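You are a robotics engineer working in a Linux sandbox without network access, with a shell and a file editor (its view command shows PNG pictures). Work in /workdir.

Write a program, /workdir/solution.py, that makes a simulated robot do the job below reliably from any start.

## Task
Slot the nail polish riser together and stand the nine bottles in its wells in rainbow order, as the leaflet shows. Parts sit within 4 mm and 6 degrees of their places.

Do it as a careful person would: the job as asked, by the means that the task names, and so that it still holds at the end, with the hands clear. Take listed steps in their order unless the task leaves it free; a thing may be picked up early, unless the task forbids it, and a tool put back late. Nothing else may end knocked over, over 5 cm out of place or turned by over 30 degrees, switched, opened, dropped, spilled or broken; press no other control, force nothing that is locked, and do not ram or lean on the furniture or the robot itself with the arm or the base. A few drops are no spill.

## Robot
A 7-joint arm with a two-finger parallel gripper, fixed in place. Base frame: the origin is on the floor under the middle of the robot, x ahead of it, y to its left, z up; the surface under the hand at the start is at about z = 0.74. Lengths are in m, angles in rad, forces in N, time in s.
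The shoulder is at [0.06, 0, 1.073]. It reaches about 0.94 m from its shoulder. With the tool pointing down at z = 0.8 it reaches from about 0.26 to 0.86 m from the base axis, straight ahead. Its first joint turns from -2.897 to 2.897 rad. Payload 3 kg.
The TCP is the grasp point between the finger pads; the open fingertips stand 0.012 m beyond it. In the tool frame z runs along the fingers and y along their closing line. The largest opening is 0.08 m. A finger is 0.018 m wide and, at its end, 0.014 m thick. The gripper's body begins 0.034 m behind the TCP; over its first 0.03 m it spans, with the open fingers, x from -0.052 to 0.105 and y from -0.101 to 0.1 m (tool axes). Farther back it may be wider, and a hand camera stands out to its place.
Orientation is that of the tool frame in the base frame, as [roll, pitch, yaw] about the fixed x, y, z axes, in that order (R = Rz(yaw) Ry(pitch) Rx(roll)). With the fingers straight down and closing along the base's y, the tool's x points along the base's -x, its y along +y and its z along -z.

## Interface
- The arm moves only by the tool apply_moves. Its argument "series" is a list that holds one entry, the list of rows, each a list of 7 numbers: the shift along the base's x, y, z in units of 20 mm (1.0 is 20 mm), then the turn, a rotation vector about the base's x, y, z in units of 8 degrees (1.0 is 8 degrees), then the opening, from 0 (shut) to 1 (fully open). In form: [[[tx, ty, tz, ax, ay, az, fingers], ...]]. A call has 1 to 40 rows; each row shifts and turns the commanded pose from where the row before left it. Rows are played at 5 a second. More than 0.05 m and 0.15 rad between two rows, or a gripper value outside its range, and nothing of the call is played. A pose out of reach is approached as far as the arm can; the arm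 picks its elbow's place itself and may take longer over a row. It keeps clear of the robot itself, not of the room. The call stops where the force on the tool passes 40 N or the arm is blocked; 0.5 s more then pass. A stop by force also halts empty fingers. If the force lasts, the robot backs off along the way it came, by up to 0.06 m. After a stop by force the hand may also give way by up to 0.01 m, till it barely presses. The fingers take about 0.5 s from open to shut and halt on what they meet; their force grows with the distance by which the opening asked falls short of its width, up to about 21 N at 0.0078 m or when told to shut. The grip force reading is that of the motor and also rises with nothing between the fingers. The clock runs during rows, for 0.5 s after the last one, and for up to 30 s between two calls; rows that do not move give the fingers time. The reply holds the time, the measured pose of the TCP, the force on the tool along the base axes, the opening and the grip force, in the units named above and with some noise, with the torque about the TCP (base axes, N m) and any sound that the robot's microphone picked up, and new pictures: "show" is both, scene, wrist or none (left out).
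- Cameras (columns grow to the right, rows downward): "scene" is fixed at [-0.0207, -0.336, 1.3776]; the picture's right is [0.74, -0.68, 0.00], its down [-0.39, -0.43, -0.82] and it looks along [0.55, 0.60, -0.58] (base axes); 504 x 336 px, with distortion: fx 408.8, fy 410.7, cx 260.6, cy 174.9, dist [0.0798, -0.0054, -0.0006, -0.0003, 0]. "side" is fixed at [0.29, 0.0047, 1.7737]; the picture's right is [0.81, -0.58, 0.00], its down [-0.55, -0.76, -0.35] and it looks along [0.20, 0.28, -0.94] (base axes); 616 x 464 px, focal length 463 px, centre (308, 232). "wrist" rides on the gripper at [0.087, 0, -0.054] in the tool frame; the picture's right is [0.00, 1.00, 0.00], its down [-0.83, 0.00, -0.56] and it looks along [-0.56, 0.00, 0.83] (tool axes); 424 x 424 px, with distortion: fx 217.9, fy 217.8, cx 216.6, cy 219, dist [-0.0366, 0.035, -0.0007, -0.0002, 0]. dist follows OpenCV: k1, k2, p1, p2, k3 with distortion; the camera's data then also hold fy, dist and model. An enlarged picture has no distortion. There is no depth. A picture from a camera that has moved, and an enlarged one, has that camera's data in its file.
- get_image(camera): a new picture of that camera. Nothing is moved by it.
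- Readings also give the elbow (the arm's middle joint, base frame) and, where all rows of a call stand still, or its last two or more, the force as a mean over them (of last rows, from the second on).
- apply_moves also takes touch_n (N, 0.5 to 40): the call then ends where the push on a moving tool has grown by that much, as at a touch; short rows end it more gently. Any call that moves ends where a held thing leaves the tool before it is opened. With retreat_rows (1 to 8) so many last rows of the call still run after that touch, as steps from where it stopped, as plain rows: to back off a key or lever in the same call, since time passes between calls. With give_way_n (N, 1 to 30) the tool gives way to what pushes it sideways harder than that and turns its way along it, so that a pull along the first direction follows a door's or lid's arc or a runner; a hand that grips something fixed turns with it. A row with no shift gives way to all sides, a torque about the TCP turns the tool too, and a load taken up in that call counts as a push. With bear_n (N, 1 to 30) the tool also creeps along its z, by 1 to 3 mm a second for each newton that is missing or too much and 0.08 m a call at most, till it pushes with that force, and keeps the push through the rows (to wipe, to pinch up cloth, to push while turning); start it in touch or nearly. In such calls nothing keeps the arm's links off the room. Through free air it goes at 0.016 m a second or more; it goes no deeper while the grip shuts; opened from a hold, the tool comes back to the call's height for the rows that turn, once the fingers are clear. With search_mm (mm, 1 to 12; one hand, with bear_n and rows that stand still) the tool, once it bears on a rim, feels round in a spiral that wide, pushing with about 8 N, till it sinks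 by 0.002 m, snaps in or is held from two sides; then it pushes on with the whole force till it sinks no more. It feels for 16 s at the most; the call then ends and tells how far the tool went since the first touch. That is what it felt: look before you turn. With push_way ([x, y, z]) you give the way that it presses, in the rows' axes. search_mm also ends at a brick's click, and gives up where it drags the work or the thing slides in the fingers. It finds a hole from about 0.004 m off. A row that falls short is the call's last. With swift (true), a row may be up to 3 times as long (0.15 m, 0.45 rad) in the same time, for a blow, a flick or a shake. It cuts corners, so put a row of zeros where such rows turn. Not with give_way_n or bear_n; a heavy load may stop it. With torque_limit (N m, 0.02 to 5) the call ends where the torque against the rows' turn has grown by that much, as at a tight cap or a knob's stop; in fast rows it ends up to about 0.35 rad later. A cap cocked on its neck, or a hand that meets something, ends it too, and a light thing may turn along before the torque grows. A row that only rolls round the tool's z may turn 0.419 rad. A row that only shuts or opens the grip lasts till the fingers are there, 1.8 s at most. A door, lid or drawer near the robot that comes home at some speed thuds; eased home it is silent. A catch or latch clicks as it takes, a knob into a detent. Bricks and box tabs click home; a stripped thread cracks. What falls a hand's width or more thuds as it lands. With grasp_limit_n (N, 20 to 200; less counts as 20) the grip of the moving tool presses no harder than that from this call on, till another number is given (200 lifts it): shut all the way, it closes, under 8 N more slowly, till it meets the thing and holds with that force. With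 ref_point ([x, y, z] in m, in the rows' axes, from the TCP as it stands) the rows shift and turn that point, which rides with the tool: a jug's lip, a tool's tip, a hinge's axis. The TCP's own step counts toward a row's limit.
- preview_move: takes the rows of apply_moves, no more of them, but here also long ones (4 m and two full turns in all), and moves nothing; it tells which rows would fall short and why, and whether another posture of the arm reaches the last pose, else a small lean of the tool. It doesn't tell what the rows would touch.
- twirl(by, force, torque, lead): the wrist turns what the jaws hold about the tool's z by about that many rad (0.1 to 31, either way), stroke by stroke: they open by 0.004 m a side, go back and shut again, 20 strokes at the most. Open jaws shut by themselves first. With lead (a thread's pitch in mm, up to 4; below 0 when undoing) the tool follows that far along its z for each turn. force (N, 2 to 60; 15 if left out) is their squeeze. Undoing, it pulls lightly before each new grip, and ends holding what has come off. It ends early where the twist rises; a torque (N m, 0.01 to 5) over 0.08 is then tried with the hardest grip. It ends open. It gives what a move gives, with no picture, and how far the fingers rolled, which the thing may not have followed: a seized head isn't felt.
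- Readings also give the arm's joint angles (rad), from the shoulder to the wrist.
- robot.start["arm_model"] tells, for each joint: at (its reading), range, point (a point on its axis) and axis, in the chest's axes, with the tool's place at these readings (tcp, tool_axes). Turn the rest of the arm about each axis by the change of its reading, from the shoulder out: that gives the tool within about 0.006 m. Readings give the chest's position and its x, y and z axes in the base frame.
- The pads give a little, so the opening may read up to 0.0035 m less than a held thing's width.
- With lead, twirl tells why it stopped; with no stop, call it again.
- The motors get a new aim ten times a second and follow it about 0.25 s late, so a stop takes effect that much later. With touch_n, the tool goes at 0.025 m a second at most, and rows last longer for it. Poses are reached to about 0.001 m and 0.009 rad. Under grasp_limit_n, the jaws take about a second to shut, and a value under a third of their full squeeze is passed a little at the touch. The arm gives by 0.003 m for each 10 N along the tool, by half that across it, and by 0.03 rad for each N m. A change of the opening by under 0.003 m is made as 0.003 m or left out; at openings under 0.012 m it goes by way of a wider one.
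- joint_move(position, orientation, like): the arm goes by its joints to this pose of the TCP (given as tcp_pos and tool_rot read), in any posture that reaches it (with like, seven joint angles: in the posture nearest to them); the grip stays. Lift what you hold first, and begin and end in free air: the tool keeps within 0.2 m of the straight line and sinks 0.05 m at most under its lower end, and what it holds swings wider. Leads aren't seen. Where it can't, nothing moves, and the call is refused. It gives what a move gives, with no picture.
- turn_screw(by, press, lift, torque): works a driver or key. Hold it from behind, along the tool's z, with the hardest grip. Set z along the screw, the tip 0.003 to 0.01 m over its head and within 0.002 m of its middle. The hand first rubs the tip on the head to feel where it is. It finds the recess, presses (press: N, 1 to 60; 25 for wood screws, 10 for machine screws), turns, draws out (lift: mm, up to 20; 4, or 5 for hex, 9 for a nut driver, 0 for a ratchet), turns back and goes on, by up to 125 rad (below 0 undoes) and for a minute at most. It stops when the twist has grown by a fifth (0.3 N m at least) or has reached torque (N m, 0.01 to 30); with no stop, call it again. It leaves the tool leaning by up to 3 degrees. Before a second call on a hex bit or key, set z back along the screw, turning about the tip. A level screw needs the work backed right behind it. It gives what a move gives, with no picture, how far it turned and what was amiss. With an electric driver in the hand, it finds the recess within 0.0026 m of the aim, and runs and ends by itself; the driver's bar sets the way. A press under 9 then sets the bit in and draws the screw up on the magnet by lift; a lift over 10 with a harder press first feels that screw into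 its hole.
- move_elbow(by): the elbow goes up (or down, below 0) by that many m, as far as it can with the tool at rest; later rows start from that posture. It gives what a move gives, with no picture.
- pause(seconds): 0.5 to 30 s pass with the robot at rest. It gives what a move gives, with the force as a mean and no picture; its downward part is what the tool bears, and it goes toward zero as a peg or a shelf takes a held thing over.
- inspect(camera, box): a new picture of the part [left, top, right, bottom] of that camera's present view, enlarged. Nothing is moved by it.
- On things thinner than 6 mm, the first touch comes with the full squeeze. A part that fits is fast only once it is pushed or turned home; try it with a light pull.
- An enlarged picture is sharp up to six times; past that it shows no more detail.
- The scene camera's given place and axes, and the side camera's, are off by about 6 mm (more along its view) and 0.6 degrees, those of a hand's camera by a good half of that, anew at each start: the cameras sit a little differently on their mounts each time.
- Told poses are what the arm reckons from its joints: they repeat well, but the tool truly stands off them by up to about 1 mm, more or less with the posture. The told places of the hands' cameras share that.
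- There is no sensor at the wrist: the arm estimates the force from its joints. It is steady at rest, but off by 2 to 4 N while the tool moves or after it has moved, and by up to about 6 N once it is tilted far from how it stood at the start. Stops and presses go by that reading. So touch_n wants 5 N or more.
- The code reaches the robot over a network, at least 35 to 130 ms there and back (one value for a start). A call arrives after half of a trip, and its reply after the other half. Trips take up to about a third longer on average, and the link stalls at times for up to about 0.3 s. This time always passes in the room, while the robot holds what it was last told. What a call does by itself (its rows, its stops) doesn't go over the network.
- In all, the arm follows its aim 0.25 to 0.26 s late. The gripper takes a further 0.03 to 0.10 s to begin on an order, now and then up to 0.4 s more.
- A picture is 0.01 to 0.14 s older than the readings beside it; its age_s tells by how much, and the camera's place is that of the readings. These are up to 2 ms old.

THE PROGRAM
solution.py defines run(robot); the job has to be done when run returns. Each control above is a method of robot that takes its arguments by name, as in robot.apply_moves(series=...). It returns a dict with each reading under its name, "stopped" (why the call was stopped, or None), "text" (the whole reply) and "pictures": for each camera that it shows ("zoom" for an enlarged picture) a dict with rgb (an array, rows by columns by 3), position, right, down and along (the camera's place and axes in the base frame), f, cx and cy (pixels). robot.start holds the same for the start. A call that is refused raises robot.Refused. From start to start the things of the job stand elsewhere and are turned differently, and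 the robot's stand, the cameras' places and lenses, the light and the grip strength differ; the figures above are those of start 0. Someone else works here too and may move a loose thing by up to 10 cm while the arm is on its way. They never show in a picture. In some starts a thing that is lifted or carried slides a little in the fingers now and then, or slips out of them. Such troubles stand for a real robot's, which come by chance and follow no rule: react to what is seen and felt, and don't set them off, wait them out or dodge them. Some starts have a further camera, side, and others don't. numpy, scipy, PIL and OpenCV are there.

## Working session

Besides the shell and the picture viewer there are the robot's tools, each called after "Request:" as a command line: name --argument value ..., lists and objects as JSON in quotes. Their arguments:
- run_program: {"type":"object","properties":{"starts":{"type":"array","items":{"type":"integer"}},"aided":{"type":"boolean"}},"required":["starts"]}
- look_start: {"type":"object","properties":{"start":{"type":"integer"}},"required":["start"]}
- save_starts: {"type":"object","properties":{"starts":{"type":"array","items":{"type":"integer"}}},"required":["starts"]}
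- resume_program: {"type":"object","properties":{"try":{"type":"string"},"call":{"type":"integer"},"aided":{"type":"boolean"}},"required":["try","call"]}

Start 0 reads:
clock: 0.0
tcp_pos: [0.4177, 0.1684, 1.0895]
tool_rot: [-3.141, -0.002, 3.142]
wrist_force: [0.0, 0.0, 0.0]
moment: [0.0, 0.0, 0.0]
width: 0.0799
grasp_force: 0.0
joint angles: [0.4, -0.483, 0.037, 2.508, 0.019, 1.119, 0.424]
elbow: [-0.0089, -0.0259, 1.3912]
chest position: [-0.0, 0.0002, 1.073]
chest axes: [[1.0, 0.0, 0.0], [0.0, 1.0, 0.0], [0.0, 0.0, 1.0]]
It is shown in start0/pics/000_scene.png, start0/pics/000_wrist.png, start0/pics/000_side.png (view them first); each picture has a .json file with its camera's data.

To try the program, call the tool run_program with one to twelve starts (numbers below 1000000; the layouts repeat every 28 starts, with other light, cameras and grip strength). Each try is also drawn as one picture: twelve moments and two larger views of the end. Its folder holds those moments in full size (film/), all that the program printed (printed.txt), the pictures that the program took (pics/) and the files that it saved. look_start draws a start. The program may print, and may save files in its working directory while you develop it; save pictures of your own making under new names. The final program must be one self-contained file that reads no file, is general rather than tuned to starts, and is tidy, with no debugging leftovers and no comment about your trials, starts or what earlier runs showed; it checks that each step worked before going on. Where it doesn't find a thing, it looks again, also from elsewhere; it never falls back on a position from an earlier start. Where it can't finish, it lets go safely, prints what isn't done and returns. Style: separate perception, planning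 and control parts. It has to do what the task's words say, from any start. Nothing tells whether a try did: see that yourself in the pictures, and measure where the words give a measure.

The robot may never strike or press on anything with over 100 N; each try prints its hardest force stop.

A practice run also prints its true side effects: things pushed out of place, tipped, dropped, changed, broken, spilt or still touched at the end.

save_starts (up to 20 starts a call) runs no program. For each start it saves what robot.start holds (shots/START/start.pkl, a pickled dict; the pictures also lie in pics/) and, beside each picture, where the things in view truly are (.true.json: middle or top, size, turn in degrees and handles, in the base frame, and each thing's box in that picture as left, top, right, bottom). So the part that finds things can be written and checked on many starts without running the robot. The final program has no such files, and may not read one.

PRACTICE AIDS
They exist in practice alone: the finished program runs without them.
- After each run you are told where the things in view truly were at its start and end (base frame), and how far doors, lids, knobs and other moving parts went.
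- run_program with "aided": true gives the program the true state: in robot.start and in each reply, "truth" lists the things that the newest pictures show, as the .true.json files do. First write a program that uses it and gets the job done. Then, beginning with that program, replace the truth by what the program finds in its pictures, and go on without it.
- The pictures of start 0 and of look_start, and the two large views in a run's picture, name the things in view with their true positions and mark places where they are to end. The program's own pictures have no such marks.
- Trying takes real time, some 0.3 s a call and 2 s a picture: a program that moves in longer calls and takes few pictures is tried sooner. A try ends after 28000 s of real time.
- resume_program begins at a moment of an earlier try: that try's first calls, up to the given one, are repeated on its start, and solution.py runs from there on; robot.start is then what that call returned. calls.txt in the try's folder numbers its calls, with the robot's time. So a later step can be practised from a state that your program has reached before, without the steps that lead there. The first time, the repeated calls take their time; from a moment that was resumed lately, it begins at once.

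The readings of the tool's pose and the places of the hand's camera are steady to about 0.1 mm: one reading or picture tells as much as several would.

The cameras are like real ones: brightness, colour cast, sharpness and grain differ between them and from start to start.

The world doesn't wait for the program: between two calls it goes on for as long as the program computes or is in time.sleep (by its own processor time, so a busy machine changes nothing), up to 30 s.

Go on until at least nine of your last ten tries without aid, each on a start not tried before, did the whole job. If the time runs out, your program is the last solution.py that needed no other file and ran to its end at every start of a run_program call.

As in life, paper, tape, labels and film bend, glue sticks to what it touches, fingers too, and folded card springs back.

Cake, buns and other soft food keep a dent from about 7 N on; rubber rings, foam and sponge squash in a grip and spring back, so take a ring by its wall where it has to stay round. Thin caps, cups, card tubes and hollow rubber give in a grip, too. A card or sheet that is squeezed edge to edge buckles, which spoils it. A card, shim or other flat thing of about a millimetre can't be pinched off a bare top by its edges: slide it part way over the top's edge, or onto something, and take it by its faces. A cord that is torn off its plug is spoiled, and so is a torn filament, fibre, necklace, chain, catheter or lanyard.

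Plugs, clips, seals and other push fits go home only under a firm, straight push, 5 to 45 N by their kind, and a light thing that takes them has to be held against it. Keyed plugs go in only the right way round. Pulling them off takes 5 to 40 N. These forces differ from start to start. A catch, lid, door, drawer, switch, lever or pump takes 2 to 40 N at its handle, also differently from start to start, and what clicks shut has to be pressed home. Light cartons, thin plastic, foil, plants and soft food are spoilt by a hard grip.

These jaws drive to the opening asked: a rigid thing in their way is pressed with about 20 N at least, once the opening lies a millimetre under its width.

```bash
cd /workdir; ls -laR . | head -50; cat start0/pics/*.json; nproc; free -g; python3 -c "import numpy, scipy, cv2, PIL; print(numpy.__version__, scipy.__version__, cv2.__version__, PIL.__version__)"; python3 --version
```

```text
.:
total 16
drwxr-xr-x  4 agent agent 4096 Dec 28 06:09 .
drwxr-xr-x 22 root  root  4096 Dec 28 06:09 ..
drwxr-xr-x  2 agent agent 4096 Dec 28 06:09 pics
drwxr-xr-x  3 agent agent 4096 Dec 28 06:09 start0

./pics:
total 8
drwxr-xr-x 2 agent agent 4096 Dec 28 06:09 .
drwxr-xr-x 4 agent agent 4096 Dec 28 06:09 ..

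./start0:
total 12
drwxr-xr-x 3 agent agent 4096 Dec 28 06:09 .
drwxr-xr-x 4 agent agent 4096 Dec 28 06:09 ..
drwxr-xr-x 2 agent agent 4096 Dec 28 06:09 pics

./start0/pics:
total 924
drwxr-xr-x 2 agent agent   4096 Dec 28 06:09 .
drwxr-xr-x 3 agent agent   4096 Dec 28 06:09 ..
-rw-r--r-- 1 agent agent    278 Jan  1  1970 000_scene.json
-rw-r--r-- 1 agent agent 252623 Jan  1  1970 000_scene.png
-rw-r--r-- 1 agent agent    193 Jan  1  1970 000_side.json
-rw-r--r-- 1 agent agent 447913 Jan  1  1970 000_side.png
-rw-r--r-- 1 agent agent    273 Jan  1  1970 000_wrist.json
-rw-r--r-- 1 agent agent 220536 Jan  1  1970 000_wrist.png
{"position": [-0.0207, -0.336, 1.3776], "right": [0.7361, -0.6769, 0.0], "down": [-0.391, -0.4252, -0.8163], "along": [0.5526, 0.6009, -0.5776], "f": 408.8, "cx": 260.6, "cy": 174.9, "fy": 410.7, "dist": [0.0798, -0.0054, -0.0006, -0.0003, 0], "model": "radial", "age_s": 0.123}{"position": [0.29, 0.0047, 1.7737], "right": [0.812, -0.5837, 0.0], "down": [-0.547, -0.761, -0.3489], "along": [0.2036, 0.2833, -0.9372], "f": 463.4, "cx": 308.0, "cy": 232.0, "age_s": 0.061}{"position": [0.3314, 0.1688, 1.1431], "right": [-0.0018, 1.0, -0.0008], "down": [0.8281, 0.002, 0.5606], "along": [0.5606, 0.0003, -0.8281], "f": 217.9, "cx": 216.6, "cy": 219.0, "fy": 217.8, "dist": [-0.0366, 0.035, -0.0007, -0.0002, 0], "model": "radial", "age_s": 0.04}2
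               total        used        free      shared  buff/cache   available
Mem:               3           0           3           0           0           3
Swap:              0           0           0
2.3.5 1.16.1 4.12.0 12.3.0
Python 3.13.15
```

View /workdir/start0/pics/000_scene.png

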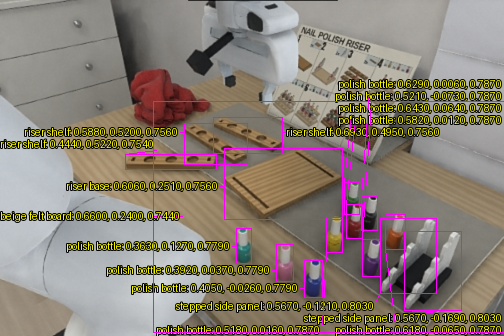

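View /workdir/start0/pics/000_wrist.png

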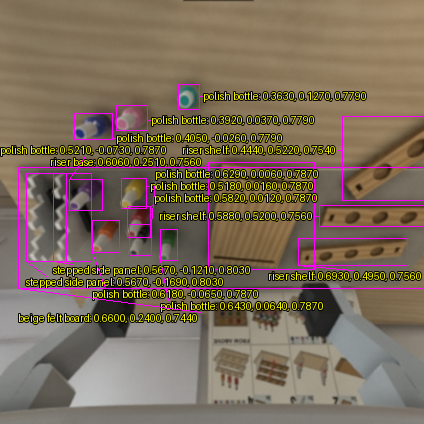

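View /workdir/start0/pics/000_side.png

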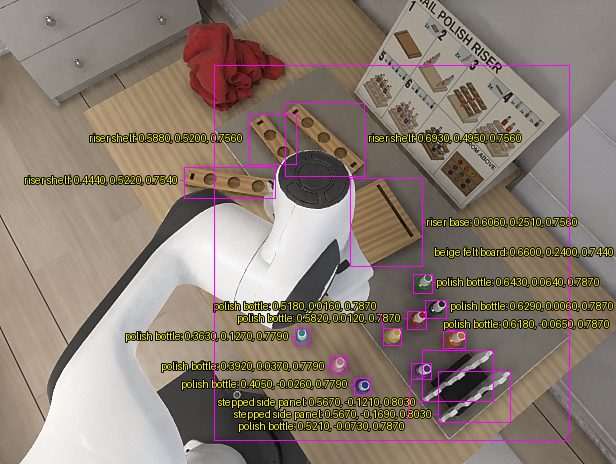

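Request:
save_starts --starts '[0,1,2,3,4,5,6,7,8,9,10,11,12,13,14,15,16,17,18,19]'

```text
shots/0: start.pkl, pics/000_scene.true.json, pics/000_wrist.true.json, pics/000_side.true.json
shots/1: start.pkl, pics/000_scene.true.json, pics/000_wrist.true.json, pics/000_side.true.json
shots/2: start.pkl, pics/000_scene.true.json, pics/000_wrist.true.json, pics/000_side.true.json
shots/3: start.pkl, pics/000_scene.true.json, pics/000_wrist.true.json, pics/000_side.true.json
shots/4: start.pkl, pics/000_scene.true.json, pics/000_wrist.true.json, pics/000_side.true.json
shots/5: start.pkl, pics/000_scene.true.json, pics/000_wrist.true.json, pics/000_side.true.json
shots/6: start.pkl, pics/000_scene.true.json, pics/000_wrist.true.json, pics/000_side.true.json
shots/7: start.pkl, pics/000_scene.true.json, pics/000_wrist.true.json, pics/000_side.true.json
shots/8: start.pkl, pics/000_scene.true.json, pics/000_wrist.true.json, pics/000_side.true.json
shots/9: start.pkl, pics/000_scene.true.json, pics/000_wrist.true.json, pics/000_side.true.json
shots/10: start.pkl, pics/000_scene.true.json, pics/000_wrist.true.json, pics/000_side.true.json
shots/11: start.pkl, pics/000_scene.true.json, pics/000_wrist.true.json, pics/000_side.true.json
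shots/12: start.pkl, pics/000_scene.true.json, pics/000_wrist.true.json, pics/000_side.true.json
shots/13: start.pkl, pics/000_scene.true.json, pics/000_wrist.true.json, pics/000_side.true.json
shots/14: start.pkl, pics/000_scene.true.json, pics/000_wrist.true.json, pics/000_side.true.json
shots/15: start.pkl, pics/000_scene.true.json, pics/000_wrist.true.json, pics/000_side.true.json
shots/16: start.pkl, pics/000_scene.true.json, pics/000_wrist.true.json, pics/000_side.true.json
shots/17: start.pkl, pics/000_scene.true.json, pics/000_wrist.true.json, pics/000_side.true.json
shots/18: start.pkl, pics/000_scene.true.json, pics/000_wrist.true.json, pics/000_side.true.json
shots/19: start.pkl, pics/000_scene.true.json, pics/000_wrist.true.json, pics/000_side.true.json
```

Request:
save_starts --starts '[20,21,22,23,24,25,26,27]'

```text
shots/20: start.pkl, pics/000_scene.true.json, pics/000_wrist.true.json, pics/000_side.true.json
shots/21: start.pkl, pics/000_scene.true.json, pics/000_wrist.true.json, pics/000_side.true.json
shots/22: start.pkl, pics/000_scene.true.json, pics/000_wrist.true.json, pics/000_side.true.json
shots/23: start.pkl, pics/000_scene.true.json, pics/000_wrist.true.json, pics/000_side.true.json
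shots/24: start.pkl, pics/000_scene.true.json, pics/000_wrist.true.json, pics/000_side.true.json
shots/25: start.pkl, pics/000_scene.true.json, pics/000_wrist.true.json, pics/000_side.true.json
shots/26: start.pkl, pics/000_scene.true.json, pics/000_wrist.true.json, pics/000_side.true.json
shots/27: start.pkl, pics/000_scene.true.json, pics/000_wrist.true.json, pics/000_side.true.json
```

```bash
cd /workdir; ls -R shots/0; cat shots/0/pics/000_side.true.json; echo; python3 -c "
import pickle, numpy as np
s=pickle.load(open('shots/0/start.pkl','rb'))
for k,v in s.items():
    if k=='pictures':
        for c,p in v.items():
            print(c,{a:(b if a!='rgb' else b.shape) for a,b in p.items()})
    else: print(k,':',v)
"
```

```text
shots/0:
pics
start.pkl

shots/0/pics:
000_scene.json
000_scene.png
000_scene.true.json
000_side.json
000_side.png
000_side.true.json
000_wrist.json
000_wrist.png
000_wrist.true.json
{"time_s": 0.0, "things": [{"name": "riser base", "centre": [0.606, 0.251, 0.756], "size": [0.25, 0.174, 0.016], "yaw": 173.0, "tilt": 0, "foot_top_z": [0.748, 0.764], "box": [350, 178, 422, 266]}, {"name": "stepped side panel", "centre": [0.567, -0.121, 0.803], "size": [0.008, 0.15, 0.1], "yaw": -90.0, "tilt": 0, "foot_top_z": [0.753, 0.853], "box": [422, 350, 493, 401]}, {"name": "stepped side panel", "centre": [0.567, -0.169, 0.803], "size": [0.008, 0.15, 0.1], "yaw": -90.0, "tilt": 0, "foot_top_z": [0.753, 0.853], "box": [438, 371, 510, 422]}, {"name": "riser shelf", "centre": [0.444, 0.522, 0.754], "size": [0.24, 0.046, 0.016], "yaw": -46.0, "tilt": 3, "foot_top_z": [0.74, 0.767], "box": [184, 167, 275, 198]}, {"name": "riser shelf", "centre": [0.588, 0.52, 0.756], "size": [0.24, 0.046, 0.016], "yaw": -90.0, "tilt": 0, "foot_top_z": [0.748, 0.764], "box":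 [249, 114, 296, 164]}, {"name": "riser shelf", "centre": [0.693, 0.495, 0.756], "size": [0.24, 0.046, 0.016], "yaw": -83.0, "tilt": 0, "foot_top_z": [0.748, 0.764], "box": [285, 103, 364, 176]}, {"name": "polish bottle", "centre": [0.582, 0.012, 0.787], "size": [0.03, 0.03, 0.078], "yaw": -7.0, "tilt": 0, "foot_top_z": [0.748, 0.826], "box": [407, 311, 426, 329]}, {"name": "polish bottle", "centre": [0.618, -0.065, 0.787], "size": [0.03, 0.03, 0.078], "yaw": 116.0, "tilt": 0, "foot_top_z": [0.748, 0.826], "box": [443, 331, 465, 348]}, {"name": "polish bottle", "centre": [0.518, 0.016, 0.787], "size": [0.03, 0.03, 0.078], "yaw": -48.0, "tilt": 0, "foot_top_z": [0.748, 0.826], "box": [383, 328, 401, 345]}, {"name": "polish bottle", "centre": [0.643, 0.064, 0.787], "size": [0.03, 0.03, 0.078], "yaw": 34.0, "tilt": 0, "foot_top_z": [0.748, 0.826], "box": [413, 274, 432, 293]}, {"name": "polish bottle", "centre": [0.363, 0.127, 0.779], "size": [0.03, 0.03, 0.078], "yaw": 13.0, "tilt": 0, "foot_top_z": [0.74, 0.818], "box": [295, 329, 309, 345]}, {"name": "polish bottle", "centre": [0.405, -0.026, 0.779], "size": [0.03, 0.03, 0.078], "yaw": 70.0, "tilt": 0, "foot_top_z": [0.74, 0.818], "box": [354, 378, 370, 394]}, {"name": "polish bottle", "centre": [0.521, -0.073, 0.787], "size": [0.03, 0.03, 0.078], "yaw": 105.0, "tilt": 0, "foot_top_z": [0.748, 0.826], "box": [411, 363, 431, 379]}, {"name": "polish bottle", "centre": [0.392, 0.037, 0.779], "size": [0.03, 0.03, 0.078], "yaw": 112.0, "tilt": 0, "foot_top_z": [0.74, 0.818], "box": [331, 356, 346, 372]}, {"name": "polish bottle", "centre": [0.629, 0.006, 0.787], "size": [0.03, 0.03, 0.078], "yaw": -90.0, "tilt": 0, "foot_top_z": [0.748, 0.826], "box": [425, 300, 446, 318]}, {"name": "beige felt board", "centre": [0.66, 0.24,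 0.744], "size": [0.9, 0.35, 0.008], "yaw": -90.0, "tilt": 0, "foot_top_z": [0.74, 0.748], "box": [214, 65, 569, 440]}]}
stopped : None
text : clock: 0.0
tcp_pos: [0.4177, 0.1684, 1.0895]
tool_rot: [-3.141, -0.002, 3.142]
wrist_force: [0.0, 0.0, 0.0]
moment: [0.0, 0.0, 0.0]
width: 0.0799
grasp_force: 0.0
joint angles: [0.4, -0.483, 0.037, 2.508, 0.019, 1.119, 0.424]
elbow: [-0.0089, -0.0259, 1.3912]
chest position: [-0.0, 0.0002, 1.073]
chest axes: [[1.0, 0.0, 0.0], [0.0, 1.0, 0.0], [0.0, 0.0, 1.0]]
clock : 0.0
tcp_pos : [0.4177, 0.1684, 1.0895]
tool_rot : [-3.141, -0.002, 3.142]
wrist_force : [0.0, 0.0, 0.0]
moment : [0.0, 0.0, 0.0]
width : 0.0799
grasp_force : 0.0
joint angles : [0.4, -0.483, 0.037, 2.508, 0.019, 1.119, 0.424]
elbow : [-0.0089, -0.0259, 1.3912]
chest position : [-0.0, 0.0002, 1.073]
chest axes : [[1.0, 0.0, 0.0], [0.0, 1.0, 0.0], [0.0, 0.0, 1.0]]
scene {'position': array([-0.0207, -0.336 ,  1.3776]), 'right': array([ 0.7361, -0.6769,  0.    ]), 'down': array([-0.391 , -0.4252, -0.8163]), 'along': array([ 0.5526,  0.6009, -0.5776]), 'f': 408.8, 'cx': 260.6, 'cy': 174.9, 'fy': 410.7, 'dist': array([ 0.0798, -0.0054, -0.0006, -0.0003,  0.    ]), 'model': 'radial', 'age_s': 0.123, 'rgb': (336, 504, 3)}
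wrist {'position': array([0.3314, 0.1688, 1.1431]), 'right': array([-1.8e-03,  1.0e+00, -8.0e-04]), 'down': array([0.8281, 0.002 , 0.5606]), 'along': array([ 5.606e-01,  3.000e-04, -8.281e-01]), 'f': 217.9, 'cx': 216.6, 'cy': 219.0, 'fy': 217.8, 'dist': array([-0.0366,  0.035 , -0.0007, -0.0002,  0.    ]), 'model': 'radial', 'age_s': 0.04, 'rgb': (424, 424, 3)}
side {'position': array([0.29  , 0.0047, 1.7737]), 'right': array([ 0.812 , -0.5837,  0.    ]), 'down': array([-0.547 , -0.761 , -0.3489]), 'along': array([ 0.2036,  0.2833, -0.9372]), 'f': 463.4, 'cx': 308.0, 'cy': 232.0, 'age_s': 0.061, 'rgb': (464, 616, 3)}
arm_model : {'at': [0.39985, -0.48258, 0.03665, 2.50751, 0.01885, 1.11841, 0.42412], 'range': [[-2.86234, 2.86234], [-1.72788, 1.72788], [-2.86234, 2.86234], [0.10472, 3.03687], [-2.86234, 2.86234], [-0.57596, 3.12414], [-3.64774, 2.07694]], 'point': [[0.06, 0.0, 0.0], [0.06, 0.0, 0.0], [-0.0751, -0.0571, 0.2799], [-0.009, -0.0259, 0.3182], [0.3378, 0.1324, 0.2238], [0.3378, 0.1324, 0.2238], [0.4179, 0.1685, 0.1166]], 'axis': [[0.0, 0.0, 1.0], [-0.3892, 0.9211, 0.0], [-0.4275, -0.1806, 0.8858], [-0.4189, 0.9079, -0.017], [0.819, 0.3697, -0.4388], [-0.4114, 0.9115, -0.0001], [-0.0017, -0.0008, -1.0]], 'slides': [False, False, False, False, False, False, False], 'tcp': [0.4177, 0.1684, 0.0166], 'tool_axes': [[-1.0, 0.0001, 0.0017], [0.0001, 1.0, -0.0008], [-0.0017, -0.0008, -1.0]]}
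```

```bash
cd /workdir; cat > /tmp/list.py <<'E'
import json,pickle,numpy as np
for s in range(28):
    T={}
    st=pickle.load(open(f'shots/{s}/start.pkl','rb'))
    print('---',s,st['tcp_pos'],st['tool_rot'],list(st['pictures']), st['pictures']['scene']['position'], st['chest position'])
    for c in ['side','scene','wrist']:
        for t in json.load(open(f'shots/{s}/pics/000_{c}.true.json'))['things']:
            T[(t['name'],tuple(t['centre']))]=t
    for k,t in sorted(T.items()):
        if 'bottle' in t['name']: continue
        print('   ',t['name'],t['centre'],t['size'],t['yaw'],t['tilt'])
    print('    bottles',[ (tuple(t['centre'])) for k,t in T.items() if 'bottle' in t['name']], set(tuple(t['size']) for k,t in T.items() if 'bottle' in t['name']))
E
python3 /tmp/list.py
```

```text
--- 0 [0.4177, 0.1684, 1.0895] [-3.141, -0.002, 3.142] ['scene', 'wrist', 'side'] [-0.0207 -0.336   1.3776] [-0.0, 0.0002, 1.073]
    beige felt board [0.66, 0.24, 0.744] [0.9, 0.35, 0.008] -90.0 0
    riser base [0.606, 0.251, 0.756] [0.25, 0.174, 0.016] 173.0 0
    riser shelf [0.444, 0.522, 0.754] [0.24, 0.046, 0.016] -46.0 3
    riser shelf [0.588, 0.52, 0.756] [0.24, 0.046, 0.016] -90.0 0
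    riser shelf [0.693, 0.495, 0.756] [0.24, 0.046, 0.016] -83.0 0
    stepped side panel [0.567, -0.169, 0.803] [0.008, 0.15, 0.1] -90.0 0
    stepped side panel [0.567, -0.121, 0.803] [0.008, 0.15, 0.1] -90.0 0
    bottles [(0.582, 0.012, 0.787), (0.618, -0.065, 0.787), (0.518, 0.016, 0.787), (0.643, 0.064, 0.787), (0.363, 0.127, 0.779), (0.405, -0.026, 0.779), (0.521, -0.073, 0.787), (0.392, 0.037, 0.779), (0.629, 0.006, 0.787)] {(0.03, 0.03, 0.078)}
--- 1 [0.4228, 0.2374, 1.0348] [-3.142, -0.002, 3.14] ['scene', 'wrist', 'side'] [ 0.2326 -0.5986  1.9143] [0.0, 0.0002, 1.0729]
    beige felt board [0.71, 0.19, 0.744] [0.9, 0.35, 0.008] -90.0 0
    riser base [0.645, 0.214, 0.756] [0.25, 0.174, 0.016] 178.0 0
    riser shelf [0.478, 0.421, 0.753] [0.24, 0.046, 0.016] -20.0 3
    riser shelf [0.638, 0.47, 0.756] [0.24, 0.046, 0.016] -90.0 0
    riser shelf [0.715, 0.47, 0.756] [0.24, 0.046, 0.016] -90.0 0
    stepped side panel [0.617, -0.219, 0.803] [0.008, 0.15, 0.1] -90.0 0
    stepped side panel [0.617, -0.171, 0.803] [0.008, 0.15, 0.1] -90.0 0
    bottles [(0.463, -0.003, 0.779), (0.608, -0.119, 0.787), (0.682, 0.025, 0.787), (0.381, -0.011, 0.779), (0.417, 0.076, 0.779), (0.617, -0.042, 0.787), (0.658, 0.092, 0.787), (0.683, -0.032, 0.787), (0.558, 0.028, 0.787)] {(0.03, 0.03, 0.078)}
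--- 2 [0.4748, 0.1097, 1.0222] [-3.141, 0.0, -3.138] ['scene', 'wrist', 'side'] [0.015  0.7537 1.5991] [-0.0002, 0.0002, 1.0731]
    panel holder [0.577, -0.095, 0.756] [0.08, 0.1, 0.016] -90.0 0
    riser base [0.622, 0.306, 0.756] [0.25, 0.174, 0.016] -167.0 0
    riser shelf [0.447, 0.565, 0.754] [0.24, 0.046, 0.016] 125.0 4
    riser shelf [0.588, 0.57, 0.756] [0.24, 0.046, 0.016] -90.0 0
    riser shelf [0.665, 0.57, 0.756] [0.24, 0.046, 0.016] -90.0 0
    stepped side panel [0.567, -0.119, 0.803] [0.008, 0.15, 0.1] -90.0 0
    stepped side panel [0.567, -0.071, 0.803] [0.008, 0.15, 0.1] -90.0 0
    bottles [(0.34, 0.11, 0.779), (0.632, 0.024, 0.787), (0.505, 0.118, 0.787), (0.567, -0.006, 0.787), (0.629, 0.118, 0.787), (0.409, 0.066, 0.779), (0.556, 0.103, 0.787), (0.51, -0.02, 0.787), (0.431, 0.125, 0.779)] {(0.03, 0.03, 0.078)}
--- 3 [0.5293, 0.102, 0.9999] [-3.142, 0.0, -3.14] ['scene', 'wrist', 'side'] [0.1538 0.7623 1.5551] [-0.0001, 0.0001, 1.073]
    beige felt board [0.71, 0.24, 0.744] [0.9, 0.35, 0.008] -90.0 0
    riser base [0.584, 0.236, 0.756] [0.25, 0.174, 0.016] -177.0 0
    riser shelf [0.451, 0.499, 0.748] [0.24, 0.046, 0.016] -82.0 0
    riser shelf [0.638, 0.52, 0.756] [0.24, 0.046, 0.016] -90.0 0
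    riser shelf [0.715, 0.52, 0.756] [0.24, 0.046, 0.016] -90.0 0
    stepped side panel [0.617, -0.169, 0.803] [0.008, 0.15, 0.1] -90.0 0
    stepped side panel [0.617, -0.121, 0.803] [0.008, 0.15, 0.1] -90.0 0
    bottles [(0.617, 0.006, 0.787), (0.679, -0.056, 0.787), (0.555, 0.068, 0.787), (0.58, -0.058, 0.787), (0.439, 0.024, 0.779), (0.555, 0.006, 0.787), (0.635, 0.069, 0.787), (0.466, 0.079, 0.779), (0.679, 0.006, 0.787)] {(0.03, 0.03, 0.078)}
--- 4 [0.3759, 0.3917, 1.0668] [-3.142, 0.0, -3.141] ['scene', 'wrist', 'side'] [ 0.1477 -0.139   1.6515] [0.0001, -0.0001, 1.0729]
    beige felt board [0.66, 0.29, 0.744] [0.9, 0.35, 0.008] -90.0 0
    riser base [0.577, 0.29, 0.756] [0.25, 0.174, 0.016] -90.0 0
    riser shelf [0.388, 0.511, 0.748] [0.24, 0.046, 0.016] 72.0 0
    riser shelf [0.585, 0.638, 0.756] [0.24, 0.046, 0.016] -88.0 0
    riser shelf [0.715, 0.579, 0.756] [0.24, 0.046, 0.016] -117.0 0
    stepped side panel [0.567, -0.119, 0.803] [0.008, 0.15, 0.1] -90.0 0
    stepped side panel [0.567, -0.071, 0.803] [0.008, 0.15, 0.1] -90.0 0
    bottles [(0.372, 0.155, 0.779), (0.633, -0.023, 0.787), (0.42, 0.135, 0.755), (0.567, -0.006, 0.787), (0.465, 0.053, 0.779), (0.567, 0.081, 0.787), (0.373, 0.08, 0.779), (0.505, -0.006, 0.787), (0.624, 0.11, 0.787)] {(0.03, 0.03, 0.078)}
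--- 5 [0.4728, 0.1111, 1.0275] [3.14, 0.002, 3.138] ['scene', 'wrist', 'side'] [ 0.1145 -0.4107  1.4314] [0.0001, -0.0001, 1.073]
    beige felt board [0.66, 0.24, 0.744] [0.9, 0.35, 0.008] -90.0 0
    riser base [0.536, 0.274, 0.756] [0.25, 0.174, 0.016] 175.0 0
    riser shelf [0.445, 0.53, 0.753] [0.24, 0.046, 0.016] -123.0 4
    riser shelf [0.588, 0.52, 0.756] [0.24, 0.046, 0.016] -90.0 0
    riser shelf [0.665, 0.52, 0.756] [0.24, 0.046, 0.016] -90.0 0
    stepped side panel [0.567, -0.169, 0.803] [0.008, 0.15, 0.1] -90.0 0
    stepped side panel [0.567, -0.121, 0.803] [0.008, 0.15, 0.1] -90.0 0
    bottles [(0.573, 0.055, 0.787), (0.629, -0.056, 0.787), (0.467, 0.124, 0.779), (0.506, -0.032, 0.787), (0.629, 0.068, 0.787), (0.401, 0.131, 0.779), (0.343, 0.081, 0.779), (0.426, 0.019, 0.779), (0.629, 0.006, 0.787)] {(0.03, 0.03, 0.078)}
--- 6 [0.4012, 0.2726, 1.0614] [3.142, 0.0, 3.141] ['scene', 'wrist', 'side'] [ 0.3567 -0.2412  1.6723] [-0.0001, -0.0001, 1.073]
    beige felt board [0.66, 0.29, 0.744] [0.9, 0.35, 0.008] -90.0 0
    riser base [0.577, 0.29, 0.756] [0.25, 0.174, 0.016] -90.0 0
    riser shelf [0.422, 0.49, 0.753] [0.24, 0.046, 0.016] -161.0 2
    riser shelf [0.588, 0.57, 0.756] [0.24, 0.046, 0.016] -90.0 0
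    riser shelf [0.714, 0.547, 0.756] [0.24, 0.046, 0.016] 96.0 0
    stepped side panel [0.567, -0.119, 0.803] [0.008, 0.15, 0.1] -90.0 0
    stepped side panel [0.567, -0.071, 0.803] [0.008, 0.15, 0.1] -90.0 0
    bottles [(0.381, 0.016, 0.779), (0.621, 0.025, 0.787), (0.499, 0.07, 0.787), (0.426, 0.084, 0.779), (0.629, 0.118, 0.787), (0.503, 0.015, 0.787), (0.567, 0.118, 0.787), (0.371, 0.168, 0.779), (0.554, 0.069, 0.787)] {(0.03, 0.03, 0.078)}
--- 7 [0.3781, 0.4126, 1.0104] [3.142, -0.002, 3.141] ['scene', 'wrist', 'side'] [ 0.2691 -0.3249  1.6133] [-0.0001, 0.0, 1.073]
    beige felt board [0.66, 0.24, 0.744] [0.9, 0.35, 0.008] -90.0 0
    riser base [0.592, 0.26, 0.756] [0.25, 0.174, 0.016] 18.0 0
    riser shelf [0.511, 0.52, 0.756] [0.24, 0.046, 0.016] -90.0 0
    riser shelf [0.604, 0.521, 0.756] [0.24, 0.046, 0.016] 90.0 0
    riser shelf [0.68, 0.561, 0.756] [0.24, 0.046, 0.016] 85.0 0
    stepped side panel [0.567, -0.169, 0.803] [0.008, 0.15, 0.1] -90.0 0
    stepped side panel [0.567, -0.121, 0.803] [0.008, 0.15, 0.1] -90.0 0
    bottles [(0.567, 0.006, 0.787), (0.629, -0.056, 0.787), (0.556, -0.059, 0.787), (0.415, 0.103, 0.779), (0.594, 0.062, 0.787), (0.505, 0.006, 0.787), (0.418, 0.038, 0.779), (0.535, 0.075, 0.787), (0.629, 0.006, 0.787)] {(0.03, 0.03, 0.078)}
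--- 8 [0.4784, -0.2103, 1.0062] [3.141, 0.0, 3.14] ['scene', 'wrist', 'side'] [0.2608 0.8347 1.5692] [0.0001, 0.0001, 1.073]
    panel holder [0.627, -0.145, 0.756] [0.08, 0.1, 0.016] -90.0 0
    riser base [0.66, 0.224, 0.756] [0.25, 0.174, 0.016] 178.0 0
    riser shelf [0.431, 0.49, 0.752] [0.24, 0.046, 0.016] 28.0 2
    riser shelf [0.638, 0.52, 0.756] [0.24, 0.046, 0.016] -90.0 0
    riser shelf [0.716, 0.504, 0.756] [0.24, 0.046, 0.016] -98.0 0
    stepped side panel [0.617, -0.169, 0.803] [0.008, 0.15, 0.1] -90.0 0
    stepped side panel [0.617, -0.121, 0.803] [0.008, 0.15, 0.1] -90.0 0
    bottles [(0.617, 0.006, 0.787), (0.679, 0.061, 0.787), (0.478, 0.078, 0.755), (0.617, -0.056, 0.787), (0.393, 0.064, 0.779), (0.555, 0.006, 0.787), (0.463, 0.039, 0.779), (0.555, -0.056, 0.787), (0.695, 0.014, 0.787)] {(0.03, 0.03, 0.078)}
--- 9 [0.1767, 0.4376, 1.0876] [-3.141, 0.002, 3.142] ['scene', 'wrist', 'side'] [0.5392 0.0192 1.6253] [0.0, -0.0, 1.0732]
    beige felt board [0.367, 0.637, 0.744] [0.9, 0.35, 0.008] -45.0 0
    riser base [0.309, 0.578, 0.756] [0.25, 0.174, 0.016] -45.0 0
    riser shelf [0.004, 0.599, 0.748] [0.24, 0.046, 0.016] 103.0 0
    riser shelf [0.064, 0.729, 0.756] [0.24, 0.046, 0.016] -45.0 0
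    riser shelf [0.193, 0.832, 0.756] [0.24, 0.046, 0.016] 111.0 0
    stepped side panel [0.557, 0.316, 0.803] [0.008, 0.15, 0.1] -45.0 0
    stepped side panel [0.591, 0.282, 0.803] [0.008, 0.15, 0.1] -45.0 0
    bottles [(0.421, 0.376, 0.787), (0.506, 0.443, 0.787), (0.384, 0.427, 0.787), (0.563, 0.405, 0.787), (0.474, 0.484, 0.787), (0.33, 0.256, 0.779), (0.275, 0.364, 0.779), (0.467, 0.318, 0.787), (0.363, 0.331, 0.779)] {(0.03, 0.03, 0.078)}
--- 10 [0.3365, 0.4474, 1.0675] [3.141, 0.0, -3.14] ['scene', 'wrist', 'side'] [ 0.0455 -0.3795  1.5159] [0.0001, 0.0001, 1.073]
    riser base [0.491, 0.144, 0.756] [0.25, 0.174, 0.016] 145.0 0
    riser shelf [0.418, 0.342, 0.753] [0.24, 0.046, 0.016] -1.0 2
    riser shelf [0.588, 0.42, 0.756] [0.24, 0.046, 0.016] -90.0 0
    riser shelf [0.704, 0.335, 0.756] [0.24, 0.046, 0.016] -88.0 0
    stepped side panel [0.567, -0.269, 0.803] [0.008, 0.15, 0.1] -90.0 0
    stepped side panel [0.567, -0.221, 0.803] [0.008, 0.15, 0.1] -90.0 0
    bottles [(0.433, -0.044, 0.779), (0.629, -0.156, 0.787), (0.505, -0.032, 0.787), (0.499, -0.145, 0.787), (0.629, -0.032, 0.787), (0.518, -0.089, 0.787), (0.567, -0.032, 0.787), (0.442, -0.134, 0.779), (0.6, -0.101, 0.787)] {(0.03, 0.03, 0.078)}
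--- 11 [0.3466, 0.3773, 1.0951] [-3.142, 0.0, 3.141] ['scene', 'wrist', 'side'] [-0.2547  0.8419  1.5963] [-0.0001, 0.0, 1.0732]
    panel holder [0.581, 0.306, 0.756] [0.08, 0.1, 0.016] -45.0 0
    riser base [0.342, 0.638, 0.756] [0.25, 0.174, 0.016] 42.0 0
    riser shelf [0.074, 0.721, 0.756] [0.24, 0.046, 0.016] 140.0 0
    riser shelf [0.118, 0.784, 0.756] [0.24, 0.046, 0.016] -45.0 0
    riser shelf [0.217, 0.857, 0.756] [0.24, 0.046, 0.016] -13.0 0
    stepped side panel [0.557, 0.316, 0.803] [0.008, 0.15, 0.1] -45.0 0
    stepped side panel [0.591, 0.282, 0.803] [0.008, 0.15, 0.1] -45.0 0
    bottles [(0.568, 0.401, 0.787), (0.321, 0.249, 0.779), (0.474, 0.412, 0.787), (0.314, 0.353, 0.779), (0.467, 0.493, 0.787), (0.502, 0.359, 0.787), (0.403, 0.487, 0.787), (0.346, 0.445, 0.787), (0.39, 0.396, 0.787)] {(0.03, 0.03, 0.078)}
--- 12 [0.0985, 0.402, 1.0201] [-3.14, 0.0, 3.141] ['scene', 'wrist', 'side'] [ 0.5413 -0.1208  1.4976] [0.0, 0.0, 1.073]
    riser base [0.309, 0.578, 0.756] [0.25, 0.174, 0.016] -45.0 0
    riser shelf [0.008, 0.661, 0.752] [0.24, 0.046, 0.016] 159.0 3
    riser shelf [0.119, 0.783, 0.756] [0.24, 0.046, 0.016] -45.0 0
    riser shelf [0.173, 0.838, 0.756] [0.24, 0.046, 0.016] -45.0 0
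    stepped side panel [0.557, 0.315, 0.803] [0.008, 0.15, 0.1] -45.0 0
    stepped side panel [0.591, 0.281, 0.803] [0.008, 0.15, 0.1] -45.0 0
    bottles [(0.467, 0.405, 0.787), (0.555, 0.405, 0.787), (0.38, 0.405, 0.787), (0.505, 0.352, 0.787), (0.499, 0.474, 0.787), (0.275, 0.294, 0.779), (0.441, 0.453, 0.787), (0.402, 0.362, 0.787), (0.247, 0.35, 0.779)] {(0.03, 0.03, 0.078)}
--- 13 [0.083, 0.4667, 1.0094] [3.141, 0.0, 3.14] ['scene', 'wrist', 'side'] [ 0.6617 -0.1358  1.3581] [0.0001, 0.0002, 1.0731]
    beige felt board [0.368, 0.636, 0.744] [0.9, 0.35, 0.008] -45.0 0
    riser base [0.351, 0.64, 0.756] [0.25, 0.174, 0.016] 136.0 0
    riser shelf [0.019, 0.614, 0.748] [0.24, 0.046, 0.016] 123.0 0
    riser shelf [0.173, 0.838, 0.756] [0.24, 0.046, 0.016] -45.0 0
    riser shelf [0.209, 0.596, 0.756] [0.24, 0.046, 0.016] -42.0 0
    stepped side panel [0.557, 0.315, 0.803] [0.008, 0.15, 0.1] -45.0 0
    stepped side panel [0.591, 0.281, 0.803] [0.008, 0.15, 0.1] -45.0 0
    bottles [(0.34, 0.465, 0.787), (0.328, 0.375, 0.779), (0.38, 0.405, 0.787), (0.46, 0.405, 0.787), (0.412, 0.45, 0.787), (0.548, 0.429, 0.787), (0.416, 0.359, 0.787), (0.519, 0.348, 0.787), (0.34, 0.262, 0.779)] {(0.03, 0.03, 0.078)}
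--- 14 [0.3454, 0.3484, 1.0865] [-3.14, 0.0, -3.142] ['scene', 'wrist', 'side'] [0.3132 1.1891 1.7472] [-0.0, 0.0001, 1.0731]
    riser base [0.586, 0.259, 0.756] [0.25, 0.174, 0.016] 169.0 0
    riser shelf [0.511, 0.57, 0.756] [0.24, 0.046, 0.016] -90.0 0
    riser shelf [0.588, 0.57, 0.756] [0.24, 0.046, 0.016] -90.0 0
    riser shelf [0.665, 0.57, 0.756] [0.24, 0.046, 0.016] -90.0 0
    stepped side panel [0.567, -0.119, 0.803] [0.008, 0.15, 0.1] -90.0 0
    stepped side panel [0.567, -0.071, 0.803] [0.008, 0.15, 0.1] -90.0 0
    bottles [(0.519, -0.008, 0.787), (0.629, -0.006, 0.787), (0.505, 0.118, 0.787), (0.567, -0.006, 0.787), (0.405, 0.052, 0.781), (0.443, 0.053, 0.778), (0.567, 0.118, 0.787), (0.379, 0.177, 0.779), (0.629, 0.056, 0.787)] {(0.03, 0.03, 0.078)}
--- 15 [0.4708, 0.1177, 1.0199] [-3.142, 0.0, 3.142] ['scene', 'wrist', 'side'] [0.1414 0.8733 1.5067] [-0.0001, 0.0, 1.0731]
    panel holder [0.577, -0.095, 0.756] [0.08, 0.1, 0.016] -90.0 0
    riser base [0.542, 0.278, 0.756] [0.25, 0.174, 0.016] -9.0 0
    riser shelf [0.425, 0.534, 0.753] [0.24, 0.046, 0.016] 30.0 3
    riser shelf [0.588, 0.57, 0.756] [0.24, 0.046, 0.016] -90.0 0
    riser shelf [0.665, 0.57, 0.756] [0.24, 0.046, 0.016] -90.0 0
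    stepped side panel [0.567, -0.119, 0.803] [0.008, 0.15, 0.1] -90.0 0
    stepped side panel [0.567, -0.071, 0.803] [0.008, 0.15, 0.1] -90.0 0
    bottles [(0.509, 0.128, 0.787), (0.614, -0.022, 0.787), (0.519, 0.028, 0.787), (0.57, 0.047, 0.787), (0.629, 0.118, 0.787), (0.378, 0.111, 0.779), (0.567, 0.118, 0.787), (0.393, 0.021, 0.779), (0.628, 0.043, 0.787)] {(0.03, 0.03, 0.078)}
--- 16 [0.4848, -0.0846, 1.0335] [3.141, 0.001, 3.142] ['scene', 'wrist', 'side'] [-0.0051  1.193   1.6611] [-0.0001, 0.0, 1.073]
    panel holder [0.577, -0.145, 0.756] [0.08, 0.1, 0.016] -90.0 0
    riser base [0.541, 0.255, 0.756] [0.25, 0.174, 0.016] -6.0 0
    riser shelf [0.442, 0.59, 0.753] [0.24, 0.046, 0.016] 117.0 4
    riser shelf [0.588, 0.52, 0.756] [0.24, 0.046, 0.016] -90.0 0
    riser shelf [0.665, 0.52, 0.756] [0.24, 0.046, 0.016] -90.0 0
    stepped side panel [0.567, -0.169, 0.803] [0.008, 0.15, 0.1] -90.0 0
    stepped side panel [0.567, -0.121, 0.803] [0.008, 0.15, 0.1] -90.0 0
    bottles [(0.399, 0.092, 0.779), (0.502, 0.053, 0.787), (0.619, 0.016, 0.787), (0.535, -0.068, 0.787), (0.629, 0.068, 0.787), (0.361, 0.028, 0.779), (0.431, 0.03, 0.779), (0.619, -0.072, 0.787), (0.567, 0.07, 0.787)] {(0.03, 0.03, 0.078)}
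--- 17 [0.3877, -0.048, 1.0505] [3.141, 0.0, -3.141] ['scene', 'wrist', 'side'] [-0.3309 -0.2863  1.4457] [0.0, 0.0, 1.0728]
    riser base [0.584, -0.376, 0.756] [0.25, 0.174, 0.016] 133.0 0
    riser shelf [0.562, -0.008, 0.748] [0.24, 0.046, 0.016] -151.0 0
    riser shelf [0.713, -0.119, 0.756] [0.24, 0.046, 0.016] -135.0 0
    riser shelf [0.815, -0.172, 0.756] [0.24, 0.046, 0.016] 31.0 0
    stepped side panel [0.211, -0.591, 0.803] [0.008, 0.15, 0.1] -135.0 0
    stepped side panel [0.245, -0.557, 0.803] [0.008, 0.15, 0.1] -135.0 0
    bottles [(0.294, -0.501, 0.787), (0.41, -0.469, 0.787), (0.307, -0.407, 0.787), (0.21, -0.284, 0.779), (0.301, -0.281, 0.779), (0.234, -0.348, 0.779), (0.394, -0.324, 0.787), (0.207, -0.404, 0.755), (0.378, -0.511, 0.787)] {(0.03, 0.03, 0.078)}
--- 18 [0.3284, -0.3701, 1.0366] [3.141, 0.0, -3.142] ['scene', 'wrist', 'side'] [0.7757 0.5675 1.5239] [0.0001, -0.0001, 1.073]
    panel holder [0.341, -0.475, 0.756] [0.08, 0.1, 0.016] -135.0 0
    riser base [0.585, -0.108, 0.756] [0.25, 0.174, 0.016] 98.0 0
    riser shelf [0.76, 0.137, 0.754] [0.24, 0.046, 0.016] 1.0 3
    riser shelf [0.873, 0.013, 0.756] [0.24, 0.046, 0.016] -142.0 0
    riser shelf [0.933, -0.045, 0.756] [0.24, 0.046, 0.016] -138.0 0
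    stepped side panel [0.317, -0.485, 0.803] [0.008, 0.15, 0.1] -135.0 0
    stepped side panel [0.351, -0.451, 0.803] [0.008, 0.15, 0.1] -135.0 0
    bottles [(0.371, -0.2, 0.779), (0.441, -0.449, 0.787), (0.4, -0.408, 0.787), (0.403, -0.241, 0.779), (0.506, -0.337, 0.787), (0.308, -0.244, 0.779), (0.472, -0.305, 0.787), (0.393, -0.332, 0.787), (0.458, -0.371, 0.787)] {(0.03, 0.03, 0.078)}
--- 19 [0.4236, 0.1702, 1.091] [3.141, 0.002, -3.142] ['scene', 'wrist', 'side'] [0.2135 0.9097 1.4786] [0.0002, 0.0001, 1.0728]
    riser base [0.554, 0.305, 0.756] [0.25, 0.174, 0.016] 24.0 0
    riser shelf [0.503, 0.575, 0.753] [0.24, 0.046, 0.016] -71.0 5
    riser shelf [0.638, 0.57, 0.756] [0.24, 0.046, 0.016] -90.0 0
    riser shelf [0.715, 0.57, 0.756] [0.24, 0.046, 0.016] -90.0 0
    stepped side panel [0.617, -0.119, 0.803] [0.008, 0.15, 0.1] -90.0 0
    stepped side panel [0.617, -0.071, 0.803] [0.008, 0.15, 0.1] -90.0 0
    bottles [(0.623, 0.07, 0.787), (0.46, 0.092, 0.779), (0.555, 0.118, 0.787), (0.549, -0.019, 0.787), (0.546, 0.04, 0.787), (0.673, 0.002, 0.787), (0.623, 0.141, 0.787), (0.385, 0.096, 0.779), (0.679, 0.056, 0.787)] {(0.03, 0.03, 0.078)}
--- 20 [0.2224, 0.3521, 1.0695] [-3.14, 0.002, -3.141] ['scene', 'wrist', 'side'] [-0.3214  0.6193  1.6259] [-0.0, 0.0001, 1.0732]
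    riser base [0.303, 0.658, 0.756] [0.25, 0.174, 0.016] -153.0 0
    riser shelf [-0.032, 0.591, 0.748] [0.24, 0.046, 0.016] 105.0 0
    riser shelf [0.029, 0.764, 0.756] [0.24, 0.046, 0.016] -45.0 0
    riser shelf [0.195, 0.837, 0.756] [0.24, 0.046, 0.016] -154.0 0
    stepped side panel [0.522, 0.351, 0.803] [0.008, 0.15, 0.1] -45.0 0
    stepped side panel [0.556, 0.317, 0.803] [0.008, 0.15, 0.1] -45.0 0
    bottles [(0.419, 0.371, 0.787), (0.52, 0.441, 0.787), (0.248, 0.326, 0.779), (0.476, 0.397, 0.787), (0.37, 0.488, 0.787), (0.329, 0.354, 0.779), (0.394, 0.441, 0.787), (0.247, 0.411, 0.779), (0.476, 0.485, 0.787)] {(0.03, 0.03, 0.078)}
--- 21 [0.4801, 0.21, 1.0876] [-3.141, 0.0, 3.141] ['scene', 'wrist', 'side'] [0.3578 0.8298 1.6359] [-0.0002, 0.0001, 1.073]
    beige felt board [0.66, 0.29, 0.744] [0.9, 0.35, 0.008] -90.0 0
    riser base [0.677, 0.271, 0.756] [0.25, 0.174, 0.016] -164.0 0
    riser shelf [0.418, 0.494, 0.753] [0.24, 0.046, 0.016] 147.0 3
    riser shelf [0.588, 0.57, 0.756] [0.24, 0.046, 0.016] -90.0 0
    riser shelf [0.693, 0.54, 0.756] [0.24, 0.046, 0.016] 81.0 0
    stepped side panel [0.567, -0.119, 0.803] [0.008, 0.15, 0.1] -90.0 0
    stepped side panel [0.567, -0.071, 0.803] [0.008, 0.15, 0.1] -90.0 0
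    bottles [(0.634, 0.045, 0.787), (0.552, -0.007, 0.787), (0.495, 0.074, 0.787), (0.573, 0.045, 0.787), (0.588, 0.111, 0.787), (0.382, 0.166, 0.779), (0.387, 0.086, 0.779), (0.505, -0.006, 0.787), (0.438, 0.02, 0.779)] {(0.03, 0.03, 0.078)}
--- 22 [0.4643, -0.1401, 0.9877] [3.142, 0.0, -3.14] ['scene', 'wrist', 'side'] [0.3826 0.8127 1.6077] [-0.0001, 0.0001, 1.073]
    panel holder [0.577, -0.195, 0.756] [0.08, 0.1, 0.016] -90.0 0
    riser base [0.577, 0.19, 0.756] [0.25, 0.174, 0.016] -90.0 0
    riser shelf [0.423, 0.388, 0.753] [0.24, 0.046, 0.016] -163.0 2
    riser shelf [0.588, 0.47, 0.756] [0.24, 0.046, 0.016] -90.0 0
    riser shelf [0.665, 0.47, 0.756] [0.24, 0.046, 0.016] -90.0 0
    stepped side panel [0.567, -0.219, 0.803] [0.008, 0.15, 0.1] -90.0 0
    stepped side panel [0.567, -0.171, 0.803] [0.008, 0.15, 0.1] -90.0 0
    bottles [(0.352, 0.037, 0.779), (0.61, -0.03, 0.787), (0.441, 0.08, 0.779), (0.567, -0.106, 0.787), (0.618, 0.026, 0.787), (0.531, -0.043, 0.787), (0.428, 0.01, 0.755), (0.505, -0.106, 0.787), (0.388, -0.088, 0.779)] {(0.03, 0.03, 0.078)}
--- 23 [0.1009, 0.5034, 1.082] [3.141, 0.0, 3.141] ['scene', 'wrist', 'side'] [ 0.6608 -0.5471  1.5901] [0.0, -0.0, 1.0732]
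    riser base [0.412, 0.597, 0.756] [0.25, 0.174, 0.016] 48.0 0
    riser shelf [0.112, 0.637, 0.753] [0.24, 0.046, 0.016] -157.0 3
    riser shelf [0.19, 0.783, 0.756] [0.24, 0.046, 0.016] -45.0 0
    riser shelf [0.244, 0.838, 0.756] [0.24, 0.046, 0.016] -45.0 0
    stepped side panel [0.628, 0.315, 0.803] [0.008, 0.15, 0.1] -45.0 0
    stepped side panel [0.662, 0.281, 0.803] [0.008, 0.15, 0.1] -45.0 0
    bottles [(0.358, 0.284, 0.779), (0.557, 0.318, 0.787), (0.45, 0.405, 0.787), (0.634, 0.397, 0.787), (0.538, 0.493, 0.787), (0.494, 0.361, 0.787), (0.411, 0.353, 0.779), (0.352, 0.381, 0.779), (0.566, 0.43, 0.787)] {(0.03, 0.03, 0.078)}
--- 24 [0.419, -0.2453, 1.0728] [3.142, 0.0, -3.14] ['scene', 'wrist', 'side'] [0.4051 0.6692 1.6759] [-0.0001, 0.0001, 1.0732]
    panel holder [0.577, -0.245, 0.756] [0.08, 0.1, 0.016] -90.0 0
    riser base [0.474, 0.151, 0.755] [0.25, 0.174, 0.016] 7.0 3
    riser shelf [0.438, 0.444, 0.753] [0.24, 0.046, 0.016] 119.0 4
    riser shelf [0.588, 0.42, 0.756] [0.24, 0.046, 0.016] -90.0 0
    riser shelf [0.665, 0.42, 0.756] [0.24, 0.046, 0.016] -90.0 0
    stepped side panel [0.567, -0.269, 0.803] [0.008, 0.15, 0.1] -90.0 0
    stepped side panel [0.567, -0.221, 0.803] [0.008, 0.15, 0.1] -90.0 0
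    bottles [(0.528, -0.032, 0.787), (0.629, -0.156, 0.787), (0.396, 0.001, 0.779), (0.567, -0.156, 0.787), (0.615, -0.026, 0.787), (0.462, 0.0, 0.779), (0.429, -0.087, 0.779), (0.505, -0.156, 0.787), (0.629, -0.094, 0.787)] {(0.03, 0.03, 0.078)}
--- 25 [0.3892, 0.2895, 0.993] [3.142, 0.0, 3.141] ['scene', 'wrist', 'side'] [ 0.3893 -0.5067  1.4344] [0.0, 0.0001, 1.073]
    beige felt board [0.66, 0.24, 0.744] [0.9, 0.35, 0.008] -90.0 0
    riser base [0.658, 0.258, 0.756] [0.25, 0.174, 0.016] 93.0 0
    riser shelf [0.441, 0.422, 0.753] [0.24, 0.046, 0.016] -131.0 3
    riser shelf [0.588, 0.52, 0.756] [0.24, 0.046, 0.016] -90.0 0
    riser shelf [0.665, 0.52, 0.756] [0.24, 0.046, 0.016] -90.0 0
    stepped side panel [0.567, -0.169, 0.803] [0.008, 0.15, 0.1] -90.0 0
    stepped side panel [0.567, -0.121, 0.803] [0.008, 0.15, 0.1] -90.0 0
    bottles [(0.424, 0.113, 0.779), (0.37, -0.034, 0.779), (0.51, 0.038, 0.787), (0.571, 0.019, 0.787), (0.527, 0.14, 0.787), (0.58, 0.072, 0.787), (0.382, 0.06, 0.779), (0.544, -0.042, 0.787), (0.629, 0.006, 0.787)] {(0.03, 0.03, 0.078)}
--- 26 [0.5138, -0.1235, 1.0347] [-3.141, -0.002, 3.141] ['scene', 'wrist', 'side'] [0.0206 1.1792 2.1994] [0.0, -0.0001, 1.073]
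    panel holder [0.577, -0.145, 0.756] [0.08, 0.1, 0.016] -90.0 0
    riser base [0.64, 0.243, 0.756] [0.25, 0.174, 0.016] 176.0 0
    riser shelf [0.36, 0.406, 0.748] [0.24, 0.046, 0.016] -81.0 0
    riser shelf [0.545, 0.479, 0.756] [0.24, 0.046, 0.016] -105.0 0
    riser shelf [0.698, 0.477, 0.756] [0.24, 0.046, 0.016] 122.0 0
    stepped side panel [0.567, -0.169, 0.803] [0.008, 0.15, 0.1] -90.0 0
    stepped side panel [0.567, -0.121, 0.803] [0.008, 0.15, 0.1] -90.0 0
    bottles [(0.412, 0.123, 0.779), (0.629, -0.056, 0.787), (0.435, -0.028, 0.779), (0.567, -0.056, 0.787), (0.597, 0.115, 0.787), (0.429, 0.035, 0.779), (0.525, 0.062, 0.787), (0.499, -0.064, 0.787), (0.629, 0.006, 0.787)] {(0.03, 0.03, 0.078)}
--- 27 [0.2634, 0.3863, 1.0009] [-3.141, 0.0, -3.142] ['scene', 'wrist', 'side'] [0.6776 0.0728 1.6452] [0.0002, -0.0001, 1.073]
    beige felt board [0.394, 0.605, 0.744] [0.9, 0.35, 0.008] -45.0 0
    riser base [0.274, 0.479, 0.756] [0.25, 0.174, 0.016] -138.0 0
    riser shelf [0.091, 0.699, 0.756] [0.24, 0.046, 0.016] -45.0 0
    riser shelf [0.146, 0.754, 0.756] [0.24, 0.046, 0.016] -45.0 0
    riser shelf [0.202, 0.83, 0.756] [0.24, 0.046, 0.016] -61.0 0
    stepped side panel [0.582, 0.283, 0.803] [0.008, 0.15, 0.1] -45.0 0
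    stepped side panel [0.615, 0.248, 0.803] [0.008, 0.15, 0.1] -45.0 0
    bottles [(0.292, 0.284, 0.779), (0.58, 0.372, 0.787), (0.499, 0.454, 0.787), (0.536, 0.329, 0.787), (0.512, 0.281, 0.787), (0.352, 0.334, 0.779), (0.496, 0.355, 0.787), (0.464, 0.403, 0.787), (0.536, 0.416, 0.787)] {(0.03, 0.03, 0.078)}
```

```bash
cd /workdir; mkdir -p /tmp/v; python3 -c "
import pickle, numpy as np, cv2
for part in range(4):
    ims=[]
    for s in range(part*7,part*7+7):
        st=pickle.load(open(f'shots/{s}/start.pkl','rb'))
        im=st['pictures']['scene']['rgb'].copy()
        cv2.putText(im,str(s),(5,25),0,1,(255,255,0),2)
        ims.append(im)
    ims+= [np.zeros_like(ims[0])]*2
    g=np.vstack([np.hstack(ims[i*3:i*3+3]) for i in range(3)])
    cv2.imwrite(f'/tmp/v/scene{part}.png',g[...,::-1])
"
```

```text
(no output)
```

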